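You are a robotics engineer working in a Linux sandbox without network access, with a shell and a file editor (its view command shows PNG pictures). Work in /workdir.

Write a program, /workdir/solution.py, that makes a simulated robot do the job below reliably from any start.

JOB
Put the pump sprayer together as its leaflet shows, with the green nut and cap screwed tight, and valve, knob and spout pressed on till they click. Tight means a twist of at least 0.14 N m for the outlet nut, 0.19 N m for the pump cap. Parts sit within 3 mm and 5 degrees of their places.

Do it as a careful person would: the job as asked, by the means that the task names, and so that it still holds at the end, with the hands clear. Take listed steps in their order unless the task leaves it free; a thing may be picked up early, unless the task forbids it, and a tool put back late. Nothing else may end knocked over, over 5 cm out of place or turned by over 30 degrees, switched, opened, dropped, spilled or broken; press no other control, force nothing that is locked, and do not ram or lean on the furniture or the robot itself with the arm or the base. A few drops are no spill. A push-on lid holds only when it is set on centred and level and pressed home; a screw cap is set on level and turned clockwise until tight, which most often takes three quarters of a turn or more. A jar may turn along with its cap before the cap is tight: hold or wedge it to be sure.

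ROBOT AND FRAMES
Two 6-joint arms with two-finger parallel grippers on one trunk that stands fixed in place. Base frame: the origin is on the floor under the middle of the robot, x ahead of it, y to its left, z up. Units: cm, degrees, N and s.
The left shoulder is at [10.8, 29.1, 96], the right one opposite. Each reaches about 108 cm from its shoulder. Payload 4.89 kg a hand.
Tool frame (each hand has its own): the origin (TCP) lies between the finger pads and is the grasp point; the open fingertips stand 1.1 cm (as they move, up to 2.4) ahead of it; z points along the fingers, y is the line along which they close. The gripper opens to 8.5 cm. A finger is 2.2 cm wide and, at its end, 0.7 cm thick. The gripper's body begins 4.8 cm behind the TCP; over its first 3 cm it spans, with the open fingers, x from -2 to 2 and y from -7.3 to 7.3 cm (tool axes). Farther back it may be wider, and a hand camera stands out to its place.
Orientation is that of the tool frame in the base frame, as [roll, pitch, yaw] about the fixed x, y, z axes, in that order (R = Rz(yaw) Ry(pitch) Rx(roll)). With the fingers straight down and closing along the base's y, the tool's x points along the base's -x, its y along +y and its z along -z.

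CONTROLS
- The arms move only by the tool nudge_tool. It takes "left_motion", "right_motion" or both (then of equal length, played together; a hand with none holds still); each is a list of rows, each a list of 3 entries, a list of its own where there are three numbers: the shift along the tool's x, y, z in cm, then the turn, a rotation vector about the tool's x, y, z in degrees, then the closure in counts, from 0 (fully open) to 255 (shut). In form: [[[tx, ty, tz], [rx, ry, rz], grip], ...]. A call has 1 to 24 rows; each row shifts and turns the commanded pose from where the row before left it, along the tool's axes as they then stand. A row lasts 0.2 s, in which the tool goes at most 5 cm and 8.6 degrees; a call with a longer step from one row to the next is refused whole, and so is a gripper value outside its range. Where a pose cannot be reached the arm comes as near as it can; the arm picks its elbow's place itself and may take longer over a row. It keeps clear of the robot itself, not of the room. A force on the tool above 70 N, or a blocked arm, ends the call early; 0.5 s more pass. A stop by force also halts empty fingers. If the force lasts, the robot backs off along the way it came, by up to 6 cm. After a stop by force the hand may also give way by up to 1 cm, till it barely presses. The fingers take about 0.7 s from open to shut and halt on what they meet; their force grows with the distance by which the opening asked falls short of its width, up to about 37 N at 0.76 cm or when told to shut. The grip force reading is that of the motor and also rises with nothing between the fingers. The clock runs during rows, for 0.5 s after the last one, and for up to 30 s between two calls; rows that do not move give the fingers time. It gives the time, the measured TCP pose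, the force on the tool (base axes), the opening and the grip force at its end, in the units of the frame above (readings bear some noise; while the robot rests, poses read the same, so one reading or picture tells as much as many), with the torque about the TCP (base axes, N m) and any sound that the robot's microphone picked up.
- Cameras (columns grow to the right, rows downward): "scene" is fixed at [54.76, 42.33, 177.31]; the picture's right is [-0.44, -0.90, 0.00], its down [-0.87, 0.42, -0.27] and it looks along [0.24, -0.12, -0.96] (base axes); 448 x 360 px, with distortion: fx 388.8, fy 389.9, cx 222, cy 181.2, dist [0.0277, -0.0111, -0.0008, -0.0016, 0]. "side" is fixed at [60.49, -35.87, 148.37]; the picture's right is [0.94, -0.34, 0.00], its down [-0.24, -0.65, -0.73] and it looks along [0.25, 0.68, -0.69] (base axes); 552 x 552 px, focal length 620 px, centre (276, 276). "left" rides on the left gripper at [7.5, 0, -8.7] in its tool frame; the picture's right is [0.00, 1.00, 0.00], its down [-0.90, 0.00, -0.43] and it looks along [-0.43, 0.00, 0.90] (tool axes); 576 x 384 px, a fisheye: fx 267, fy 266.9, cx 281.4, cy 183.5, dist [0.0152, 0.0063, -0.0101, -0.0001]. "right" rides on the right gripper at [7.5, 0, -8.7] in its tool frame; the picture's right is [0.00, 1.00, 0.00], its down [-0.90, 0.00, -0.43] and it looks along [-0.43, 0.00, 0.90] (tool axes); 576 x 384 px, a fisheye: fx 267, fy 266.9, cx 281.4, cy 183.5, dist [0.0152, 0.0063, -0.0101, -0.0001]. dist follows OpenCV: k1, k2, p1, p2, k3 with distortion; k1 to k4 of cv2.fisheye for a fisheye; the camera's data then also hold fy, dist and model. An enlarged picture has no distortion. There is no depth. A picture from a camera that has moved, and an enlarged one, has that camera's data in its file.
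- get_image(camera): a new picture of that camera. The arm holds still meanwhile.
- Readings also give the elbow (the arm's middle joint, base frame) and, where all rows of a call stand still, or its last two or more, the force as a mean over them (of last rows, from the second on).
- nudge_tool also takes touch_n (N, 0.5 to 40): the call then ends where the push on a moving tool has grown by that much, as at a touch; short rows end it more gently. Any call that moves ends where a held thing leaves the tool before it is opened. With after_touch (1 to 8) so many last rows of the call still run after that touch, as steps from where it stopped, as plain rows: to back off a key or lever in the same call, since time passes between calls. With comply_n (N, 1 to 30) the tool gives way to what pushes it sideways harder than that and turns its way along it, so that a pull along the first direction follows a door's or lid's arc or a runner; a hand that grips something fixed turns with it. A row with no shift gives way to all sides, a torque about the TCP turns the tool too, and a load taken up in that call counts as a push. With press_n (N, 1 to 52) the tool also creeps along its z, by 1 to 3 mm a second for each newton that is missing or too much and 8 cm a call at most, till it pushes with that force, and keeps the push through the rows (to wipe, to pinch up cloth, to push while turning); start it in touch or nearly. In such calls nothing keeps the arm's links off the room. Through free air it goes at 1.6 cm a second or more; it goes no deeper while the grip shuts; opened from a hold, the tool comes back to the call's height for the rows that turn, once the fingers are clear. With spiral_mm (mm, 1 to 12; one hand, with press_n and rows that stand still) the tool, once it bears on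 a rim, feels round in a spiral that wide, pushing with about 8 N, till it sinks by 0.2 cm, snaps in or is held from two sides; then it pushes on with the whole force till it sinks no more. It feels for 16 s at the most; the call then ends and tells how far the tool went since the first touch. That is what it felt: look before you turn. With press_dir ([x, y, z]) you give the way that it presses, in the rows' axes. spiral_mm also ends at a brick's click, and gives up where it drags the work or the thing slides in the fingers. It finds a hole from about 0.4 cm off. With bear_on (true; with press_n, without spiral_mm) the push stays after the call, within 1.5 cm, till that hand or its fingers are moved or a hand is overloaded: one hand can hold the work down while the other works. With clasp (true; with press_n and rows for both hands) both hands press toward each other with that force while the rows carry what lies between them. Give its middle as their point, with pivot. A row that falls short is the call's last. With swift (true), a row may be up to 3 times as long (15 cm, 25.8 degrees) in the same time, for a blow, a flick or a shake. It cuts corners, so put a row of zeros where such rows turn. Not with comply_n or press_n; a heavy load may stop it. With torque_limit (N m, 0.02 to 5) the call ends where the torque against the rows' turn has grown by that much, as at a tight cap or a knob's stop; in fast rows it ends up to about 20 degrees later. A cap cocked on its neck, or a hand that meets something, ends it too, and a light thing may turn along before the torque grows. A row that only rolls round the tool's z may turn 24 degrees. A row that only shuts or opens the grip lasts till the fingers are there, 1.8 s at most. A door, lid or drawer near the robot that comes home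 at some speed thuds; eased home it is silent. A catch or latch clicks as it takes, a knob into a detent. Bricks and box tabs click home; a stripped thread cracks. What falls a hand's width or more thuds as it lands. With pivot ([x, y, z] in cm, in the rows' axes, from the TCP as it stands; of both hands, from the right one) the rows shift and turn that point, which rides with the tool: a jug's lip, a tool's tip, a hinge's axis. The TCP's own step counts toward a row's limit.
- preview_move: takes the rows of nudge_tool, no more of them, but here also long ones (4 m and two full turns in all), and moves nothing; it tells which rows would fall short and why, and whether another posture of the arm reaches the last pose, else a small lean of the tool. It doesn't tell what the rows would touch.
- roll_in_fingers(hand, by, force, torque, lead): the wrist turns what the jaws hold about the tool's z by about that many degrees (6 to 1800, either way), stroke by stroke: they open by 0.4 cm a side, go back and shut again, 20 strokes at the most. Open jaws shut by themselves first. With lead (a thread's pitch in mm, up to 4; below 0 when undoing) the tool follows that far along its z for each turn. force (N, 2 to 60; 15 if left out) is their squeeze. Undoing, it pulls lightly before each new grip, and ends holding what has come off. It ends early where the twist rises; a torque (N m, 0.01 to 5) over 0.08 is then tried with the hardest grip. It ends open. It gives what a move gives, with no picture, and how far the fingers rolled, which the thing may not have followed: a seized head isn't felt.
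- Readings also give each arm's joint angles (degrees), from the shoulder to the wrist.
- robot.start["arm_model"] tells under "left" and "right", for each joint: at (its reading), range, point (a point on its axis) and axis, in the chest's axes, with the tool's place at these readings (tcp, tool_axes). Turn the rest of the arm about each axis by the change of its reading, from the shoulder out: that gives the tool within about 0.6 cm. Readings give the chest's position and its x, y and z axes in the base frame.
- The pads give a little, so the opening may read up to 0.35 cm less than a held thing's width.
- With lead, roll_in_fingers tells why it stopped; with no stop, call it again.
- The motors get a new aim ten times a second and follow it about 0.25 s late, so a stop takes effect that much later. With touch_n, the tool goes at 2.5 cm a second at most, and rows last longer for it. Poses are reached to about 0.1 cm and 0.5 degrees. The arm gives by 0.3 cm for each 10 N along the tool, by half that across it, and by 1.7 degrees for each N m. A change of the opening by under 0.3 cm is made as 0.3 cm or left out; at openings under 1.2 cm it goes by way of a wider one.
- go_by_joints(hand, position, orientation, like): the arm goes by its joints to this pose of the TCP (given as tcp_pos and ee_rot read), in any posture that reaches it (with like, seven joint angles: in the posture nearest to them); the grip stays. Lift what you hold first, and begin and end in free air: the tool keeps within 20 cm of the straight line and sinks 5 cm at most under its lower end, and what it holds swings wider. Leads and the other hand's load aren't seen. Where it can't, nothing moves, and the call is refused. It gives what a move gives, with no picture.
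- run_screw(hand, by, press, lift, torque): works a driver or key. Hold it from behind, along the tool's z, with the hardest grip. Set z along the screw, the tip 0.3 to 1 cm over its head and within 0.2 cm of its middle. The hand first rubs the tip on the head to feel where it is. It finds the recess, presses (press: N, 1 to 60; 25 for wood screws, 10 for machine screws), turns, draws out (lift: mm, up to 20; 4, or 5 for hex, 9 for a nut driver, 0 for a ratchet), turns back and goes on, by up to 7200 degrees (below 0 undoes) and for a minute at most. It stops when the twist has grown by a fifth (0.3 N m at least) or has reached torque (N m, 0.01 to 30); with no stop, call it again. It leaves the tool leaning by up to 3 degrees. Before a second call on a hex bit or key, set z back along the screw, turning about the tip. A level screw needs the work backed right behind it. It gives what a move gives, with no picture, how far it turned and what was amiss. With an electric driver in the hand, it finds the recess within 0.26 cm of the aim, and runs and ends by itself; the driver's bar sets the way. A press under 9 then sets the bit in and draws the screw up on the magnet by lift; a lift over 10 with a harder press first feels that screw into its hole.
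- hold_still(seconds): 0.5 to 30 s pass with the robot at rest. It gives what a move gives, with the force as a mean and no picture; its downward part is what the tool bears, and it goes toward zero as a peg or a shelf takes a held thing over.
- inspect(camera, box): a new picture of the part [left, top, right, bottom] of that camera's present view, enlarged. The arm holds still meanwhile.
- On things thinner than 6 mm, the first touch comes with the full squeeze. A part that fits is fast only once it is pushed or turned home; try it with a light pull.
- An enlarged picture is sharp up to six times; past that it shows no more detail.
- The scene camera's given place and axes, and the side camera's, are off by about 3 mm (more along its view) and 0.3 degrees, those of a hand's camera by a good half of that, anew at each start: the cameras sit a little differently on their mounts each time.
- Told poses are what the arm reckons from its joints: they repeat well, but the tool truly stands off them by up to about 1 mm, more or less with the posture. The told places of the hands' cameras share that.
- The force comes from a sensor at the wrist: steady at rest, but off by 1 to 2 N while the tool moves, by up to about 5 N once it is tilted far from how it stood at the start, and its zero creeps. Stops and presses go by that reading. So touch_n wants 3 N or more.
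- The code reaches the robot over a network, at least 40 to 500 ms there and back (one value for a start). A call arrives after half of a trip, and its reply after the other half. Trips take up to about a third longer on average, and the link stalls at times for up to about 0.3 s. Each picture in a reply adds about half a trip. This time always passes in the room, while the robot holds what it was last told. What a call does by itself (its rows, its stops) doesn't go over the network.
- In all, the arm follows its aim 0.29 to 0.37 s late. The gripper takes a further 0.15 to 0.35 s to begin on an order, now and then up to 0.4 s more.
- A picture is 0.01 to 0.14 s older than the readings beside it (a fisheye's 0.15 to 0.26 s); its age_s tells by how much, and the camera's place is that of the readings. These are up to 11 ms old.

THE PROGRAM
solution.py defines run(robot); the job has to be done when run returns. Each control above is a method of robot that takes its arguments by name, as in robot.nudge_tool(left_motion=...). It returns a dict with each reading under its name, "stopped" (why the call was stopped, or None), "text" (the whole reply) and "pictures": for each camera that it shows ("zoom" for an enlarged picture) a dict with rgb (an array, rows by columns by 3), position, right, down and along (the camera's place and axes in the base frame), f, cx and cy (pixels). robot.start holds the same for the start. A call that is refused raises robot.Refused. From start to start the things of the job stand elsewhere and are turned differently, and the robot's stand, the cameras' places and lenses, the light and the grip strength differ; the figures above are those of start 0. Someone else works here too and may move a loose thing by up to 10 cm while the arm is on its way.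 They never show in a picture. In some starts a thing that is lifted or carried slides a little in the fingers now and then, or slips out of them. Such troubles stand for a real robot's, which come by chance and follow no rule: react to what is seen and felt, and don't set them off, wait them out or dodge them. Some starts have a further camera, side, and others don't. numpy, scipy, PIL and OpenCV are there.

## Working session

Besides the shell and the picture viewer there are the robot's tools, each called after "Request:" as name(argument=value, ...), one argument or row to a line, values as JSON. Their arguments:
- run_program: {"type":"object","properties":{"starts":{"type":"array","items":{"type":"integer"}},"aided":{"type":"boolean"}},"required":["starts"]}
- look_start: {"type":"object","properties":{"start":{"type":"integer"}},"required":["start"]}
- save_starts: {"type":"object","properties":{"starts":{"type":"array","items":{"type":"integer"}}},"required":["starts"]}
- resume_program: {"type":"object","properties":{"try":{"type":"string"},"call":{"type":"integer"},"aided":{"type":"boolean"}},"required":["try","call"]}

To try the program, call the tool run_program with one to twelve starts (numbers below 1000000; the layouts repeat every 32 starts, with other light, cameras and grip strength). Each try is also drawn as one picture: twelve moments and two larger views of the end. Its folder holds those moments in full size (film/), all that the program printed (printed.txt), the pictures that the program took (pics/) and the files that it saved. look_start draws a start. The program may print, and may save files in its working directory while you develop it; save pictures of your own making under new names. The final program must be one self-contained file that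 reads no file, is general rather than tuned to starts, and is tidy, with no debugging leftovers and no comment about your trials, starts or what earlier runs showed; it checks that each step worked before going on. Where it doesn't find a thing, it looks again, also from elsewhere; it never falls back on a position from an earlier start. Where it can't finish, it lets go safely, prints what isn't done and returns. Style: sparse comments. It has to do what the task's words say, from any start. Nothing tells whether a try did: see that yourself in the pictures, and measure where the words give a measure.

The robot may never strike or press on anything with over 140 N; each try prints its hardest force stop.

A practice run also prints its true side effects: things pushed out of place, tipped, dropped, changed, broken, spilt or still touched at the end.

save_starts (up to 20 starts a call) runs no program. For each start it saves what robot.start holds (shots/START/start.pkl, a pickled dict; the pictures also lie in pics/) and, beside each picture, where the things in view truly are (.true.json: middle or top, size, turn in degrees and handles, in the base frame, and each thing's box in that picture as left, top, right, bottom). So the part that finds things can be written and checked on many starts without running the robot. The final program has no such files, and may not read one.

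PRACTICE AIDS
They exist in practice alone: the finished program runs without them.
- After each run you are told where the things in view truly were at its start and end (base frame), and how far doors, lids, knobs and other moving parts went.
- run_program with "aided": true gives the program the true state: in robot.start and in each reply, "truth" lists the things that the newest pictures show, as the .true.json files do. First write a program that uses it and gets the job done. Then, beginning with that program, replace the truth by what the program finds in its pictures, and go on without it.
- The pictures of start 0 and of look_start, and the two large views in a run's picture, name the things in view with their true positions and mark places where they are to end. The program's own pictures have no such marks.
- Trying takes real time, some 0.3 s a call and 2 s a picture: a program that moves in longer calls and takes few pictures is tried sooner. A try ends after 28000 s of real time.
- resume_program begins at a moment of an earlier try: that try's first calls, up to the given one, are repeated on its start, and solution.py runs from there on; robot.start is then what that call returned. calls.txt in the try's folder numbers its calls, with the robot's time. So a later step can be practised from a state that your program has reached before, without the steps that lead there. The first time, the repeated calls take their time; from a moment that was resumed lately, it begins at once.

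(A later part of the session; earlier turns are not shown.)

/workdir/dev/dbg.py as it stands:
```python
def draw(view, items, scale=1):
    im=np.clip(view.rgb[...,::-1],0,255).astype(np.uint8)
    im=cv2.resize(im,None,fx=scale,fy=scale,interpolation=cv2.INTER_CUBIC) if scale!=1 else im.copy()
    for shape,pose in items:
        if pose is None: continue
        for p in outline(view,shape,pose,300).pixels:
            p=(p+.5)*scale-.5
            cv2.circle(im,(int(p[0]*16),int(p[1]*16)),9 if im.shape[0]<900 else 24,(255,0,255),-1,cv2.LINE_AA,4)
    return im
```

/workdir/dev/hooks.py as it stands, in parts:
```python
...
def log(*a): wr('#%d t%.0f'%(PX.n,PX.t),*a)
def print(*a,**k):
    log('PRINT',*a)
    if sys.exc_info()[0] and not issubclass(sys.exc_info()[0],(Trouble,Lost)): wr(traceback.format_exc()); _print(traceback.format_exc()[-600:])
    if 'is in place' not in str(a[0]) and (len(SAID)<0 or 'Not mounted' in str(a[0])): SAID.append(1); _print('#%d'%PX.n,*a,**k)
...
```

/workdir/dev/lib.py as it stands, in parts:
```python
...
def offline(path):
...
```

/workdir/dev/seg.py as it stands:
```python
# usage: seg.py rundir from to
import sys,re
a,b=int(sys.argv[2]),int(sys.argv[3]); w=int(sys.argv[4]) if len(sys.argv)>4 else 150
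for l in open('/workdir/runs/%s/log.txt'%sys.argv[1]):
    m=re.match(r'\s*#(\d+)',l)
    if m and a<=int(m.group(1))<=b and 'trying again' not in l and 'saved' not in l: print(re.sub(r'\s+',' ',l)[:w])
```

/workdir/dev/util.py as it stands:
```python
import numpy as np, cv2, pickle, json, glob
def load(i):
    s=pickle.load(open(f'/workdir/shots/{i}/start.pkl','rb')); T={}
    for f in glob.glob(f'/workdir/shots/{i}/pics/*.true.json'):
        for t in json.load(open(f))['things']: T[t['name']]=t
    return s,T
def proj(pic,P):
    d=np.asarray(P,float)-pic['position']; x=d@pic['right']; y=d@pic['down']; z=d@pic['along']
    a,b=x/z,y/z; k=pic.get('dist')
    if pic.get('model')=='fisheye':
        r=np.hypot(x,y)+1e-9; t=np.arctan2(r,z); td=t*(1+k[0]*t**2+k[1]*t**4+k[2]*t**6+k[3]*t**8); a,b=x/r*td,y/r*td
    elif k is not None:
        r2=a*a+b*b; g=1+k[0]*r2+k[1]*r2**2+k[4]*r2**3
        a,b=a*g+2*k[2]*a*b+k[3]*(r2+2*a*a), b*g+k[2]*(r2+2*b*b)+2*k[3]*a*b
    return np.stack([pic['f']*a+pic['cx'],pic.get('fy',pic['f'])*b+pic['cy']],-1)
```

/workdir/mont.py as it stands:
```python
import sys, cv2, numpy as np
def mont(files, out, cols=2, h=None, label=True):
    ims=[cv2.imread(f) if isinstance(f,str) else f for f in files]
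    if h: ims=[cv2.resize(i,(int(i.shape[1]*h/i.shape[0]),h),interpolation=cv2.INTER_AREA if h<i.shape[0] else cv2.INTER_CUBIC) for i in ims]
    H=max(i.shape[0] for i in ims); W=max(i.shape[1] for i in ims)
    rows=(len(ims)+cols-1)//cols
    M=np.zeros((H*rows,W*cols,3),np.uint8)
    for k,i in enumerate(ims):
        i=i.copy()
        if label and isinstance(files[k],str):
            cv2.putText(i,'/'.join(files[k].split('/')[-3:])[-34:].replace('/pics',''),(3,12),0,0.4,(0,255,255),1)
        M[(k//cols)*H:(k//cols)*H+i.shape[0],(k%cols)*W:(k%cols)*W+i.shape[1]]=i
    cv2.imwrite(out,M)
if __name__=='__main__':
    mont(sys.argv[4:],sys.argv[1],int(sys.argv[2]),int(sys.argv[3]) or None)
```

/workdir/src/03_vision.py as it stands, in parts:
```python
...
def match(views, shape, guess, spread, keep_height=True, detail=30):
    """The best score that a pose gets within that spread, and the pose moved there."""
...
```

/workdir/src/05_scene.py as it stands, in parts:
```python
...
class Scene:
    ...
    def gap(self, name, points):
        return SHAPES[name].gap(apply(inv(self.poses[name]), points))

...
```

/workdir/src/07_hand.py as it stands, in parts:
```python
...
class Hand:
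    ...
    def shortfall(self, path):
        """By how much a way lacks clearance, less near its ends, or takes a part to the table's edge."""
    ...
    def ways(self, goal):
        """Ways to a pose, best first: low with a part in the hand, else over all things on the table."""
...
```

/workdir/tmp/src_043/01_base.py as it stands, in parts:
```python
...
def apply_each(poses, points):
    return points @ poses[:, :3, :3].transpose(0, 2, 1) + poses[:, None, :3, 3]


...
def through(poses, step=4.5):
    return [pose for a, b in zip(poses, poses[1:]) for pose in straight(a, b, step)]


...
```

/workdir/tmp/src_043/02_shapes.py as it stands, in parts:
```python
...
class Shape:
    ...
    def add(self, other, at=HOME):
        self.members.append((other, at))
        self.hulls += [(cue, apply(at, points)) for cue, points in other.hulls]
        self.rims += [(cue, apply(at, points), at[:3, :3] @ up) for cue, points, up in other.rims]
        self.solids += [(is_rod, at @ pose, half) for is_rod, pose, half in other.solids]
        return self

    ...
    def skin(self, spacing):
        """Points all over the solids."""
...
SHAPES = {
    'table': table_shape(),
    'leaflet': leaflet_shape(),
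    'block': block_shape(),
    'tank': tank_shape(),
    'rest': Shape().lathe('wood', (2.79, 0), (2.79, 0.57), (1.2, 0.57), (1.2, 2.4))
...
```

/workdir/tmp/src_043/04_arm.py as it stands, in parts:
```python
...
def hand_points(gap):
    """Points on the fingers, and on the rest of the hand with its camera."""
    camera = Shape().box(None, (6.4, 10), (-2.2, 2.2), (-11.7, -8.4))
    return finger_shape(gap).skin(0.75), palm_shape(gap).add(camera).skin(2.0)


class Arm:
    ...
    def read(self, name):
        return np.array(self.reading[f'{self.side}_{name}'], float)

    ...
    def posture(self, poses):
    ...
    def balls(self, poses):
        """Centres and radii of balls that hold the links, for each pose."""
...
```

Request:
run_program(
  starts=[24,25,26,27,28,29,30,31],
  aided=false,
)

```text
start 24: the program ran to its end; ended at 856 s after 494 calls; force stops 0; side effects: none; picture: runs/049_start24/film.png
truly, at the start (base frame, cm): sprayer tank middle [73.3, 41.6, 78.5], turned -44.0 degrees; suction tube middle [61.7, 59.2, 79.1], turned -93.0 degrees; sealing ring middle [79.7, 23.2, 72.4], turned -26.0 degrees; pump barrel middle [76.1, 12.9, 73.8], turned 136.0 degrees; pump plunger middle [68.2, 58.9, 80.0], turned -93.0 degrees; outlet nut middle [54.0, 28.1, 73.4], turned -26.0 degrees; safety valve middle [82.6, 9.7, 73.2], turned -51.0 degrees; pump cap middle [65.9, 21.5, 73.5], turned -115.0 degrees; pump knob middle [56.1, 17.0, 73.5], turned -29.0 degrees; spray spout middle [54.2, 45.5, 72.9], turned 56.0 degrees; parts block middle [67.9, 58.9, 75.7], turned -93.0 degrees; spout rest middle [62.2, 29.3, 73.2], turned -90.0 degrees
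truly, at the end (base frame, cm): sprayer tank middle [73.2, 41.7, 78.5], turned -49.0 degrees; suction tube middle [68.2, 47.5, 79.1], turned -172.0 degrees; sealing ring middle [71.3, 44.1, 82.8], turned -49.0 degrees; pump barrel middle [71.3, 44.0, 80.9], turned -83.0 degrees; pump plunger middle [71.3, 44.0, 83.6], turned -115.0 degrees; outlet nut middle [68.3, 47.4, 84.7], turned -173.0 degrees; safety valve middle [67.8, 41.0, 84.4], turned -110.0 degrees; pump cap middle [71.3, 43.9, 84.9], turned -60.0 degrees; pump knob middle [71.3, 44.0, 90.6], turned 1.0 degrees; spray spout middle [67.4, 48.5, 87.4], turned -49.0 degrees
truly, parts that move: brown carton right top flap turns from 90 (shut) to 0 (open) degrees: -0 at the start, -0 to -0 on the way, -0 at the end
real cpu 74

start 25: the program ran to its end; ended at 762 s after 493 calls; force stops 0; side effects: none; picture: runs/049_start25/film.png
truly, at the start (base frame, cm): sprayer tank middle [75.7, 35.5, 78.5], turned -35.0 degrees; suction tube middle [73.0, 52.0, 79.1], turned -73.0 degrees; sealing ring middle [68.0, 5.5, 72.4], turned -174.0 degrees; pump barrel middle [58.8, 44.9, 76.9], turned -56.0 degrees; pump plunger middle [79.2, 53.8, 80.0], turned -73.0 degrees; outlet nut middle [76.0, 19.7, 73.4], turned 35.0 degrees; safety valve middle [85.1, 13.7, 73.2], turned -14.0 degrees; pump cap middle [88.4, 5.0, 73.5], turned 147.0 degrees; pump knob middle [66.6, 14.2, 73.5], turned 77.0 degrees; spray spout middle [58.7, 29.9, 72.9], turned 7.0 degrees
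truly, at the end (base frame, cm): sprayer tank middle [75.6, 36.4, 78.5], turned -36.0 degrees; suction tube middle [69.4, 41.0, 79.1], turned -141.0 degrees; sealing ring middle [73.0, 38.2, 82.8], turned -136.0 degrees; pump barrel middle [73.1, 38.2, 80.9], turned -52.0 degrees; pump plunger middle [73.1, 38.2, 83.6], turned -91.0 degrees; outlet nut middle [69.4, 40.9, 84.7], turned -156.0 degrees; safety valve middle [70.4, 34.5, 84.4], turned -143.0 degrees; pump cap middle [73.1, 38.2, 84.8], turned -165.0 degrees; pump knob middle [73.1, 38.2, 90.6], turned 96.0 degrees; spray spout middle [68.3, 41.7, 87.4], turned -36.0 degrees
real cpu 59

start 26: the program ran to its end; ended at 721 s after 462 calls; force stops 0; side effects: none; picture: runs/049_start26/film.png
truly, at the start (base frame, cm): sprayer tank middle [75.9, -38.3, 78.5], turned -78.0 degrees; suction tube middle [76.7, -16.6, 79.1], turned -139.0 degrees; sealing ring middle [46.9, -45.6, 72.4], turned -74.0 degrees; pump barrel middle [93.7, -27.8, 76.9], turned 67.0 degrees; pump plunger middle [80.9, -21.5, 80.0], turned -139.0 degrees; outlet nut middle [55.1, -50.6, 73.4], turned 66.0 degrees; safety valve middle [67.8, -19.3, 73.2], turned 163.0 degrees; pump cap middle [63.0, -66.8, 73.5], turned -52.0 degrees; pump knob middle [67.4, -52.5, 73.5], turned -169.0 degrees; spray spout middle [50.2, -59.3, 72.9], turned -154.0 degrees; spout rest middle [57.6, -37.4, 73.2], turned -135.0 degrees; parts block middle [80.8, -21.3, 75.7], turned -139.0 degrees
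truly, at the end (base frame, cm): sprayer tank middle [75.4, -38.6, 78.5], turned -91.0 degrees; suction tube middle [75.4, -31.0, 79.1], turned -160.0 degrees; sealing ring middle [75.4, -35.7, 82.8], turned -53.0 degrees; pump barrel middle [75.4, -35.6, 80.9], turned 78.0 degrees; pump plunger middle [75.4, -35.5, 83.6], turned -171.0 degrees; outlet nut middle [75.5, -31.0, 84.7], turned 31.0 degrees; safety valve middle [70.8, -35.5, 84.4], turned 52.0 degrees; pump cap middle [75.4, -35.6, 84.9], turned -28.0 degrees; pump knob middle [75.4, -35.5, 90.6], turned -150.0 degrees; spray spout middle [75.5, -29.6, 87.4], turned -91.0 degrees
real cpu 53

start 27: the program ran to its end; ended at 785 s after 472 calls; force stops 0; side effects: none; picture: runs/049_start27/film.png
truly, at the start (base frame, cm): sprayer tank middle [80.7, 35.6, 78.5], turned -35.0 degrees; suction tube middle [72.1, 51.4, 79.1], turned -64.0 degrees; sealing ring middle [86.2, 0.6, 72.4], turned -174.0 degrees; pump barrel middle [72.2, 57.2, 76.9], turned -35.0 degrees; pump plunger middle [78.0, 54.2, 80.0], turned -64.0 degrees; outlet nut middle [63.4, 9.6, 73.4], turned -9.0 degrees; safety valve middle [81.8, 18.8, 73.2], turned -98.0 degrees; pump cap middle [63.8, 35.0, 73.5], turned -43.0 degrees; pump knob middle [76.9, 8.1, 73.5], turned -117.0 degrees; spray spout middle [88.4, 12.0, 72.9], turned -144.0 degrees; parts block middle [77.7, 54.1, 75.7], turned -64.0 degrees; spout rest middle [72.2, 24.3, 73.2], turned -90.0 degrees
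truly, at the end (base frame, cm): sprayer tank middle [80.6, 36.2, 78.5], turned -47.0 degrees; suction tube middle [75.5, 41.8, 79.1], turned -165.0 degrees; sealing ring middle [78.5, 38.4, 82.8], turned 166.0 degrees; pump barrel middle [78.5, 38.5, 80.9], turned -92.0 degrees; pump plunger middle [78.5, 38.4, 83.6], turned -92.0 degrees; outlet nut middle [75.4, 41.8, 84.7], turned 73.0 degrees; safety valve middle [75.2, 35.3, 84.4], turned -147.0 degrees; pump cap middle [78.6, 38.4, 84.8], turned -99.0 degrees; pump knob middle [78.5, 38.4, 90.6], turned -95.0 degrees; spray spout middle [74.5, 42.8, 87.4], turned -47.0 degrees
real cpu 71

start 28: the program ran to its end; ended at 827 s after 526 calls; force stops 0; side effects: none; picture: runs/049_start28/film.png
truly, at the start (base frame, cm): sprayer tank middle [84.5, 35.4, 78.5], turned -25.0 degrees; suction tube middle [73.2, 50.0, 79.1], turned -90.0 degrees; sealing ring middle [63.9, 15.9, 72.4], turned 71.0 degrees; pump barrel middle [72.0, 57.6, 76.9], turned 92.0 degrees; pump plunger middle [79.7, 50.0, 80.0], turned -90.0 degrees; outlet nut middle [69.6, 2.3, 73.4], turned 136.0 degrees; safety valve middle [93.6, 21.8, 73.2], turned 25.0 degrees; pump cap middle [72.6, 15.8, 73.5], turned 114.0 degrees; pump knob middle [87.5, 2.1, 73.5], turned 158.0 degrees; spray spout middle [86.5, 9.8, 72.9], turned 97.0 degrees; parts block middle [79.5, 50.0, 75.7], turned -90.0 degrees; spout rest middle [72.2, 24.3, 73.2], turned -90.0 degrees
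truly, at the end (base frame, cm): sprayer tank middle [84.9, 35.9, 78.5], turned -28.0 degrees; suction tube middle [78.2, 39.4, 79.1], turned -136.0 degrees; sealing ring middle [82.3, 37.2, 82.8], turned 39.0 degrees; pump barrel middle [82.2, 37.2, 80.9], turned 28.0 degrees; pump plunger middle [82.3, 37.2, 83.6], turned -108.0 degrees; outlet nut middle [78.2, 39.5, 84.7], turned 142.0 degrees; safety valve middle [80.1, 33.2, 84.4], turned -162.0 degrees; pump cap middle [82.3, 37.3, 84.9], turned 105.0 degrees; pump knob middle [82.3, 37.2, 90.6], turned 175.0 degrees; spray spout middle [77.0, 40.1, 87.4], turned -28.0 degrees
truly, parts that move: brown carton right top flap turns from 90 (shut) to 0 (open) degrees: -0 at the start, -0 to -0 on the way, -0 at the end
real cpu 74

start 29: the program ran to its end; ended at 1142 s after 657 calls; force stops 0; side effects: none; picture: runs/049_start29/film.png
truly, at the start (base frame, cm): sprayer tank middle [70.7, 35.5, 78.5], turned -35.0 degrees; suction tube middle [63.1, 50.4, 79.1], turned -88.0 degrees; sealing ring middle [59.7, 5.5, 72.4], turned -178.0 degrees; pump barrel middle [78.2, 58.4, 76.9], turned 101.0 degrees; pump plunger middle [69.6, 50.6, 80.0], turned -88.0 degrees; outlet nut middle [80.3, 2.2, 73.4], turned -63.0 degrees; safety valve middle [84.1, 20.6, 73.2], turned -12.0 degrees; pump cap middle [57.2, 16.1, 73.5], turned -24.0 degrees; pump knob middle [69.0, 19.1, 73.5], turned -96.0 degrees; spray spout middle [84.9, 45.4, 72.9], turned -94.0 degrees; parts block middle [69.4, 50.6, 75.7], turned -88.0 degrees; spout rest middle [62.2, 24.3, 73.2], turned -90.0 degrees
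truly, at the end (base frame, cm): sprayer tank middle [70.7, 35.7, 78.5], turned -43.0 degrees; suction tube middle [65.2, 40.8, 79.1], turned -145.0 degrees; sealing ring middle [68.5, 37.7, 82.8], turned -47.0 degrees; pump barrel middle [68.5, 37.7, 80.9], turned 24.0 degrees; pump plunger middle [68.5, 37.7, 83.6], turned -112.0 degrees; outlet nut middle [65.2, 40.9, 84.7], turned -88.0 degrees; safety valve middle [65.3, 34.4, 84.4], turned -175.0 degrees; pump cap middle [68.5, 37.7, 84.9], turned -58.0 degrees; pump knob middle [68.5, 37.7, 90.6], turned -63.0 degrees; spray spout middle [64.2, 41.8, 87.4], turned -43.0 degrees
truly, parts that move: brown carton right top flap turns from 90 (shut) to 0 (open) degrees: -0 at the start, -0 to -0 on the way, -0 at the end; brown carton back top flap turns from 90 (shut) to 0 (open) degrees: 0 at the start, 0 to 0 on the way, 0 at the end; brown carton right wall turns from 90 (shut) to 0 (open) degrees: 2 at the start, 2 to 2 on the way, 2 at the end
real cpu 225

start 30: the program ran to its end; ended at 1022 s after 538 calls; force stops 0; side effects: none; picture: runs/049_start30/film.png
truly, at the start (base frame, cm): sprayer tank middle [80.7, 30.5, 78.5], turned -35.0 degrees; suction tube middle [77.7, 45.9, 79.1], turned -86.0 degrees; sealing ring middle [81.0, 2.0, 72.4], turned -97.0 degrees; pump barrel middle [73.0, 54.4, 76.9], turned 1.0 degrees; pump plunger middle [84.1, 46.4, 80.0], turned -86.0 degrees; outlet nut middle [88.9, -1.9, 73.4], turned 157.0 degrees; safety valve middle [67.7, 6.5, 73.2], turned 38.0 degrees; pump cap middle [62.8, 31.3, 73.5], turned -26.0 degrees; pump knob middle [84.6, 10.5, 73.5], turned 126.0 degrees; spray spout middle [96.1, 23.0, 72.9], turned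 99.0 degrees; spout rest middle [72.2, 19.3, 73.2], turned -90.0 degrees; parts block middle [83.9, 46.4, 75.7], turned -86.0 degrees
truly, at the end (base frame, cm): sprayer tank middle [79.0, 30.1, 78.5], turned -49.0 degrees; suction tube middle [74.2, 35.9, 79.1], turned -178.0 degrees; sealing ring middle [77.1, 32.4, 82.8], turned -139.0 degrees; pump barrel middle [77.1, 32.4, 80.9], turned -82.0 degrees; pump plunger middle [77.1, 32.5, 83.6], turned -114.0 degrees; outlet nut middle [74.1, 35.9, 84.7], turned 101.0 degrees; safety valve middle [73.6, 29.4, 84.4], turned -149.0 degrees; pump cap middle [77.1, 32.4, 84.8], turned -102.0 degrees; pump knob middle [77.1, 32.4, 90.6], turned 149.0 degrees; spray spout middle [73.2, 36.9, 87.4], turned -49.0 degrees
real cpu 83

start 31: the program ran to its end; ended at 711 s after 472 calls; force stops 0; side effects: none; picture: runs/049_start31/film.png
truly, at the start (base frame, cm): sprayer tank middle [66.5, -30.9, 78.5], turned -69.0 degrees; suction tube middle [73.0, -13.8, 79.1], turned -124.0 degrees; sealing ring middle [54.1, -62.8, 72.4], turned -173.0 degrees; pump barrel middle [92.3, -24.9, 76.9], turned 101.0 degrees; pump plunger middle [78.4, -17.5, 80.0], turned -124.0 degrees; outlet nut middle [43.3, -45.1, 73.4], turned -110.0 degrees; safety valve middle [47.4, -26.3, 73.2], turned 130.0 degrees; pump cap middle [48.6, -55.7, 73.5], turned -56.0 degrees; pump knob middle [63.1, -47.3, 73.5], turned -91.0 degrees; spray spout middle [56.1, -20.4, 72.9], turned -147.0 degrees; blue tape gun middle [51.9, -91.8, 74.9], turned 145.0 degrees; sprayer leaflet middle [84.0, -55.8, 85.3], turned -134.0 degrees; spout rest middle [54.1, -33.9, 73.2], turned -135.0 degrees
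truly, at the end (base frame, cm): sprayer tank middle [65.6, -31.7, 78.5], turned -83.0 degrees; suction tube middle [64.6, -24.2, 79.1], turned -144.0 degrees; sealing ring middle [65.3, -28.8, 82.8], turned 174.0 degrees; pump barrel middle [65.2, -28.7, 80.9], turned 100.0 degrees; pump plunger middle [65.2, -28.7, 83.6], turned -153.0 degrees; outlet nut middle [64.6, -24.2, 84.7], turned 57.0 degrees; safety valve middle [60.7, -29.3, 84.4], turned -177.0 degrees; pump cap middle [65.2, -28.7, 84.8], turned -26.0 degrees; pump knob middle [65.2, -28.7, 90.6], turned -74.0 degrees; spray spout middle [64.5, -22.8, 87.4], turned -82.0 degrees
real cpu 56
```

```bash
cd /workdir && cat > dev/tr.sh <<'EOF'
#!/bin/bash
for d in runs/$1_start*; do echo -n "${d##*start}: "; grep -E "TROUBLE|MAKE ROOM|SLIDE|FIND|STUDY|HIGH|left the tool|thud|DROP" $d/log.txt | sed -E -e 's/ < .*//' -e 's/PRINT //' -e 's/ +/ /g' -e 's/^ ?(#[0-9]+) t[0-9]+/\1/' -e 's/ cpu [0-9]+//' -e 's/nudge_tool: //' -e 's/TROUBLE the/T/' | cut -c1-60 | head -${2:-12} | tr '\n' '|'; echo; done
EOF
chmod +x dev/tr.sh; dev/tr.sh 049
```

```text
24: #163 STUDY valve|#442 carry spout 13 z 77 89 77 HIGH 12|
25: #51 STUDY nut|#168 STUDY valve|#451 carry spout 26 z 78 101 79 HIGH 22|
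26: #153 STUDY valve|
27: #50 STUDY nut|
28: #65 STUDY nut|#412 T knob was missed|#415 STUDY knob|#424 FIND knob|
29: #40 row 12 (left hand): the held thing left the tool |#40 T tube left the fingers|#51 STUDY nut|#60 FIND nut|#174 STUDY valve|#243 row 7 (left hand): the held thing left the tool |#244 T ring left the fingers|#247 FIND ring|#259 STUDY ring|#268 FIND knob|#523 STUDY spout|#532 MAKE ROOM spout False|
30: #59 Tre is no room to put the nut there|#59 Tre is no room to put the nut there|#218 row 4 (left hand): the held thing left the tool |#219 T ring left the fingers|#222 FIND ring|#233 STUDY ring|#470 STUDY spout|#480 MAKE ROOM spout False|
31: #431 carry spout 19 z 78 87 79 HIGH 8|
```

```bash
cd /workdir && cp -r src tmp/src_049; python3 dev/seg.py 049_start30 46 75 130 | head -32; for d in runs/047_* runs/049_*; do grep tighten $d/log.txt | awk '{printf "%s/%s ", $(NF-1),$NF}'; echo -n " | "; done; echo; grep -h -i -E "crack" runs/*/log.txt | head -3
```

```text
#48 t93 fit v0048_09_tank 0.74 d [ 0.01 0. -0. ] r [-0. -0. -0.2] 
#48 t93 VERIFY v0048_10_tube 0.83 d [-0. -0.01 -0.03] r [ 0.4 -0.3 -0. ] 
#48 t93 done tube cpu 2 
#48 t93 PRINT The tube is in place. 
#48 t93 plan nut 4.94 up tilt 36 roll -75 cpu 0.5 
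#52 t101 fit v0052_11_nut 0.82 d [ 0.03 -0.01 0.04] r [ 0.3 -0.1 -0.4] 
#52 t101 take nut [88.96 -1.81 73.49] tilt 90 
#56 t109 took nut 2.83 2.9 30.3 [ 0.9 0.7 -1.2] 
#56 t109 carry nut 17 z 78 82 77 
#59 t115 fit v0059_12_nut 0.82 d [0. 0.04 0.57] r [-0.4 5. 0.7] 
#59 t115 TROUBLE there is no room to put the nut there < run run mount bring fetch set_down hover 
#59 t115 free_hand nut 
#59 t115 TROUBLE there is no room to put the nut there < run run mount free_hand set_down hover 
#59 t115 carry nut 20 z 77 78 78 
#62 t124 fit v0062_13_nut 0.87 d [ 0.01 -0.04 0.02] r [-0.2 -0.8 0.3] 
#63 t126 lower from [ -0.52 -20.05 3.67] 
 #64 t128 nudge_tool: row 7 (left hand): touch 
#64 t128 lowered to [ -0.54 -20.04 1.6 ] [-0.8 -2. 2.4] 
#66 t131 plan nut 3.05 up tilt 40 roll 58 cpu 0.7 
#70 t136 fit v0070_14_nut 0.71 d [-0.33 -0.04 0.03] r [-0.2 -0. -1.1] 
#70 t136 take nut [65.95 14.25 73.48] tilt 90 
#74 t143 took nut 2.87 2.9 29.4 [-1. -2.3 1.1] 
#74 t143 carry nut 17 z 77 77 77 
10/0.25 25/0.28  | 5/0.26 30/0.28  | 5/0.25 30/0.26  | 10/0.25 30/0.25 10/0.31  | 10/0.26 15/0.30  | 5/0.25 25/0.29  | 20/0.24 25/0.27  | 5/0.25 25/0.27  | 5/0.27 15/0.30  | 20/0.24 15/0.30  | 5/0.25 25/0.27  | 10/0.27 25/0.28  | 5/0.24 20/0.27  | 5/0.26 20/0.31  | 15/0.29 10/0.30  | 15/0.25 30/0.30  | 
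```

```bash
cd /workdir && cat > tmp/h1.py <<'EOF'
exec(open('/workdir/dev/lib.py').read())
import re
for f in sys.argv[1:]:
    d,n=re.match(r'(.*)/high_(\d+).pkl',f).groups()
    j,h,sc=offline('%s/state_high%s.pkl'%(d,n)); a,goal=pickle.load(open(f,'rb'))
    arm=h.arm; p=arm.posture([a,goal])
    print(f,h.held,'from',a[:3,3].round(),a[:3,2],'to',goal[:3,3].round(),goal[:3,2],'roll',p.roll.round())
    out=[]
    for path in h.ways(goal):
        lack=h.shortfall(path); poses=np.array([arm.aim,*through([arm.aim,*path],2.3)])
        why=''
        if 0<lack<99:
            fing,palm=(apply_each(poses,q) for q in hand_points(round(arm.gap,1)))
            load=apply_each(poses@h.hold,SHAPES[h.held].skin(1.0))
            best=(9,)
            for t in sc.poses:
                if t==h.held: continue
                for k,v in (('f',sc.gap(t,fing).min(1)-.1+9*(t=='table')),('p',sc.gap(t,palm).min(1)-.5),('a',(sc.gap(t,arm.balls(poses)[0])-arm.balls(poses)[1]).min(1)-.8),('l',sc.gap(t,load).min(1))):
                    v=v[2:-2]
                    if v.min()<best[0]: best=(v.min(),k+':'+t[:4],v.argmin()*10//len(v))
            why='%s@%d'%best[1:]
        out.append('%.0f:%.2f%s'%(max(q[2,3] for q in path),lack,why))
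        if not lack: break
    print('   ',' '.join(out))
EOF
python3 tmp/h1.py runs/047_start2?/high_*.pkl runs/049_start*/high_*.pkl
```

```text
runs/047_start20/high_415.pkl knob from [67. 52. 78.] [ 0.02  0.26 -0.97] to [64. 11. 78.] [ 0.18  0.18 -0.97] roll [-68. -66.]
    78:4.86f:bloc@1 78:4.86f:bloc@1 78:2.55p:bloc@1 82:2.62l:bloc@2 82:1.09l:bloc@2 86:0.56a:tabl@0 86:0.03a:tabl@0 90:0.56a:tabl@1 90:0.13a:tabl@0 94:0.56a:tabl@1 94:0.22a:tabl@0 96:0.56a:tabl@2 100:0.56a:tabl@2 96:0.26a:tabl@0 105:0.56a:tabl@2 100:0.30a:tabl@0 111:0.56a:tabl@2 96:0.32a:tabl@0 105:0.36a:tabl@0 100:0.37a:tabl@0 111:0.39a:tabl@0 105:0.40a:tabl@0 96:0.45a:tabl@0 111:0.50a:tabl@0 100:0.52a:tabl@0 105:0.58a:tabl@0 111:0.64a:tabl@0 78:4.86f:bloc@1
runs/047_start20/high_56.pkl nut from [79.  1. 77.] [ 0.  0. -1.] to [71. 35. 77.] [ 0.  0. -1.] roll [ 96. -84.]
    77:3.90p:tank@3 77:3.90p:tank@4 77:1.44p:tank@3 81:2.48p:tank@3 81:0.31p:tank@3 85:1.42l:tank@4 85:0.00
runs/047_start22/high_425.pkl spout from [90.  7. 78.] [ 0.69 -0.18 -0.7 ] to [66. 21. 79.] [ 0.35 -0.62 -0.7 ] roll [ -10. -120.]
    79:2.45p:tank@1 79:2.42p:tank@2 79:2.09p:tank@1 83:2.27p:nut@3 83:1.87p:nut@1 87:1.70p:nut@3 87:0.49p:nut@1 91:0.00
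runs/049_start24/high_442.pkl spout from [54. 47. 77.] [ 0.08  0.12 -0.99] to [75. 26. 77.] [ 0.11  0.07 -0.99] roll [53. 56.]
    77:2.58p:tank@4 77:2.62p:tank@4 77:1.60l:rest@5 81:2.20p:valv@4 81:0.26p:valv@5 85:0.09p:valv@4 85:0.05p:valv@5 89:0.00
runs/049_start25/high_451.pkl spout from [60. 29. 78.] [ 0.01  0.71 -0.7 ] to [66. 25. 79.] [ 0.54 -0.45 -0.71] roll [57. 40.]
    79:0.60l:rest@9 79:0.44l:rest@8 79:0.29l:rest@9 83:0.00
runs/049_start29/high_553.pkl spout from [85. 40. 78.] [-0.27  0.66 -0.7 ] to [60. 23. 79.] [ 0.6   0.36 -0.71] roll [ 44. -39.]
    79:3.42a:knob@2 79:2.94p:tank@4 79:6.11f:tank@3 83:2.72l:tank@5 83:3.37l:tank@4 87:0.41l:tank@5 87:3.01f:cap@3 91:0.00
runs/049_start31/high_431.pkl spout from [ 55. -20.  78.] [ 0.3  -0.65 -0.7 ] to [ 54. -36.  79.] [-0.    0.71 -0.7 ] roll [83. 52.]
    79:2.28p:tank@5 79:2.46p:valv@5 79:0.15f:rest@8 83:0.94p:valv@5 83:0.05l:rest@9 87:0.00
```

```bash
cd /workdir && cat > dev/lint.py <<'EOF'
import ast,sys,re,collections,glob
src=''.join(open(f).read() for f in sorted(glob.glob('/workdir/src/*.py')))
t=ast.parse(src); words=collections.Counter(re.findall(r'[A-Za-z_]\w*',src))
for n in ast.walk(t):
    if isinstance(n,(ast.FunctionDef,ast.ClassDef)) and words[n.name]<2 and n.name!='run': print('unused def',n.name)
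    if isinstance(n,ast.Attribute) and isinstance(n.ctx,ast.Store) and words[n.attr]<2: print('unused attr',n.attr)
    if isinstance(n,ast.FunctionDef):
        st={m.id for m in ast.walk(n) if isinstance(m,ast.Name) and isinstance(m.ctx,ast.Store)}|{a.arg for a in n.args.args}
        ld={m.id for m in ast.walk(n) if isinstance(m,ast.Name) and isinstance(m.ctx,ast.Load)}
        if st-ld-{'_','self'}: print('unused local',n.name,st-ld-{'_','self'})
glob_names=set(dir(__builtins__))
for n in t.body:
    for m in ast.walk(n) if isinstance(n,(ast.Assign,)) else ():
        if isinstance(m,ast.Name) and isinstance(m.ctx,ast.Store):
            glob_names.add(m.id)
            if words[m.id]<2: print('unused global',m.id)
    if isinstance(n,(ast.FunctionDef,ast.ClassDef)): glob_names.add(n.name)
    if isinstance(n,(ast.Import,ast.ImportFrom)):
        for a in n.names:
            glob_names.add(a.asname or a.name)
            if words[a.asname or a.name]<2: print('unused import',a.name)
for top in t.body:
    for n in ([top] if isinstance(top,ast.FunctionDef) else [m for m in top.body if isinstance(m,ast.FunctionDef)] if isinstance(top,ast.ClassDef) else []):
        known=glob_names|{m.id for m in ast.walk(n) if isinstance(m,ast.Name) and isinstance(m.ctx,ast.Store)}|{m.arg for m in ast.walk(n) if isinstance(m,ast.arg)}|{m.name for m in ast.walk(n) if isinstance(m,(ast.FunctionDef,ast.ExceptHandler))}
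        for m in ast.walk(n):
            if isinstance(m,ast.Name) and m.id not in known: print('undefined',n.name,m.id)
L=int(sys.argv[1]) if len(sys.argv)>1 else 100
long=[(f[13:15],i+1,l.rstrip()) for f in sorted(glob.glob('/workdir/src/*.py')) for i,l in enumerate(open(f)) if len(l.rstrip())>L]
print(len(long),'long lines of',src.count('\n'))
if len(sys.argv)>2:
    for x in long: print('%s:%d:%s'%x)
EOF
python3 dev/lint.py 100; python3 dev/lint.py 105 | tail -1; python3 dev/lint.py 110 | tail -1; which black ruff yapf autopep8
```

```text
88 long lines of 2166
40 long lines of 2166
14 long lines of 2166which: no black in (/usr/local/sbin:/usr/local/bin:/usr/sbin:/usr/bin:/sbin:/bin)
which: no ruff in (/usr/local/sbin:/usr/local/bin:/usr/sbin:/usr/bin:/sbin:/bin)
which: no yapf in (/usr/local/sbin:/usr/local/bin:/usr/sbin:/usr/bin:/sbin:/bin)
which: no autopep8 in (/usr/local/sbin:/usr/local/bin:/usr/sbin:/usr/bin:/sbin:/bin)
```

```bash
cd /workdir && python3 dev/lint.py 100 v | sed -E 's/: +/: /' | cut -c1-50 | awk '{printf "%s ¦ ", $0} END{print ""}' | head -c 200; python3 dev/lint.py 100 v | grep -oE '^[0-9]+:[0-9]+' | tr '\n' ' '
```

```text
88 long lines of 2166 ¦ 02:101: sizes = norm(np.array([half for *_, half i ¦ 02:104: return itertools.compress(self.solids, (si ¦ 02:196: 'cap': Shape().lathe('green', (2.59, 0), ( ¦ 02:198: 'knob02:101 02:104 02:196 02:198 03:24 03:122 03:138 03:241 03:292 03:305 04:47 04:130 04:148 05:11 05:32 05:45 05:103 05:114 05:176 05:179 05:186 05:188 05:199 05:201 05:202 05:222 05:231 05:240 05:248 05:255 05:260 05:264 06:52 07:9 07:15 07:31 07:32 07:44 07:51 07:75 07:94 07:103 07:128 07:148 07:150 07:155 07:160 07:200 07:203 07:208 07:220 07:255 07:272 07:307 07:311 07:313 07:314 07:315 07:337 08:15 08:22 08:92 08:99 08:104 08:124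 08:141 08:198 08:216 08:221 08:226 08:229 08:234 08:255 08:258 08:259 08:267 08:268 08:354 08:356 08:415 08:416 09:56 09:84 09:86 09:95 09:98 09:191 09:199 
```

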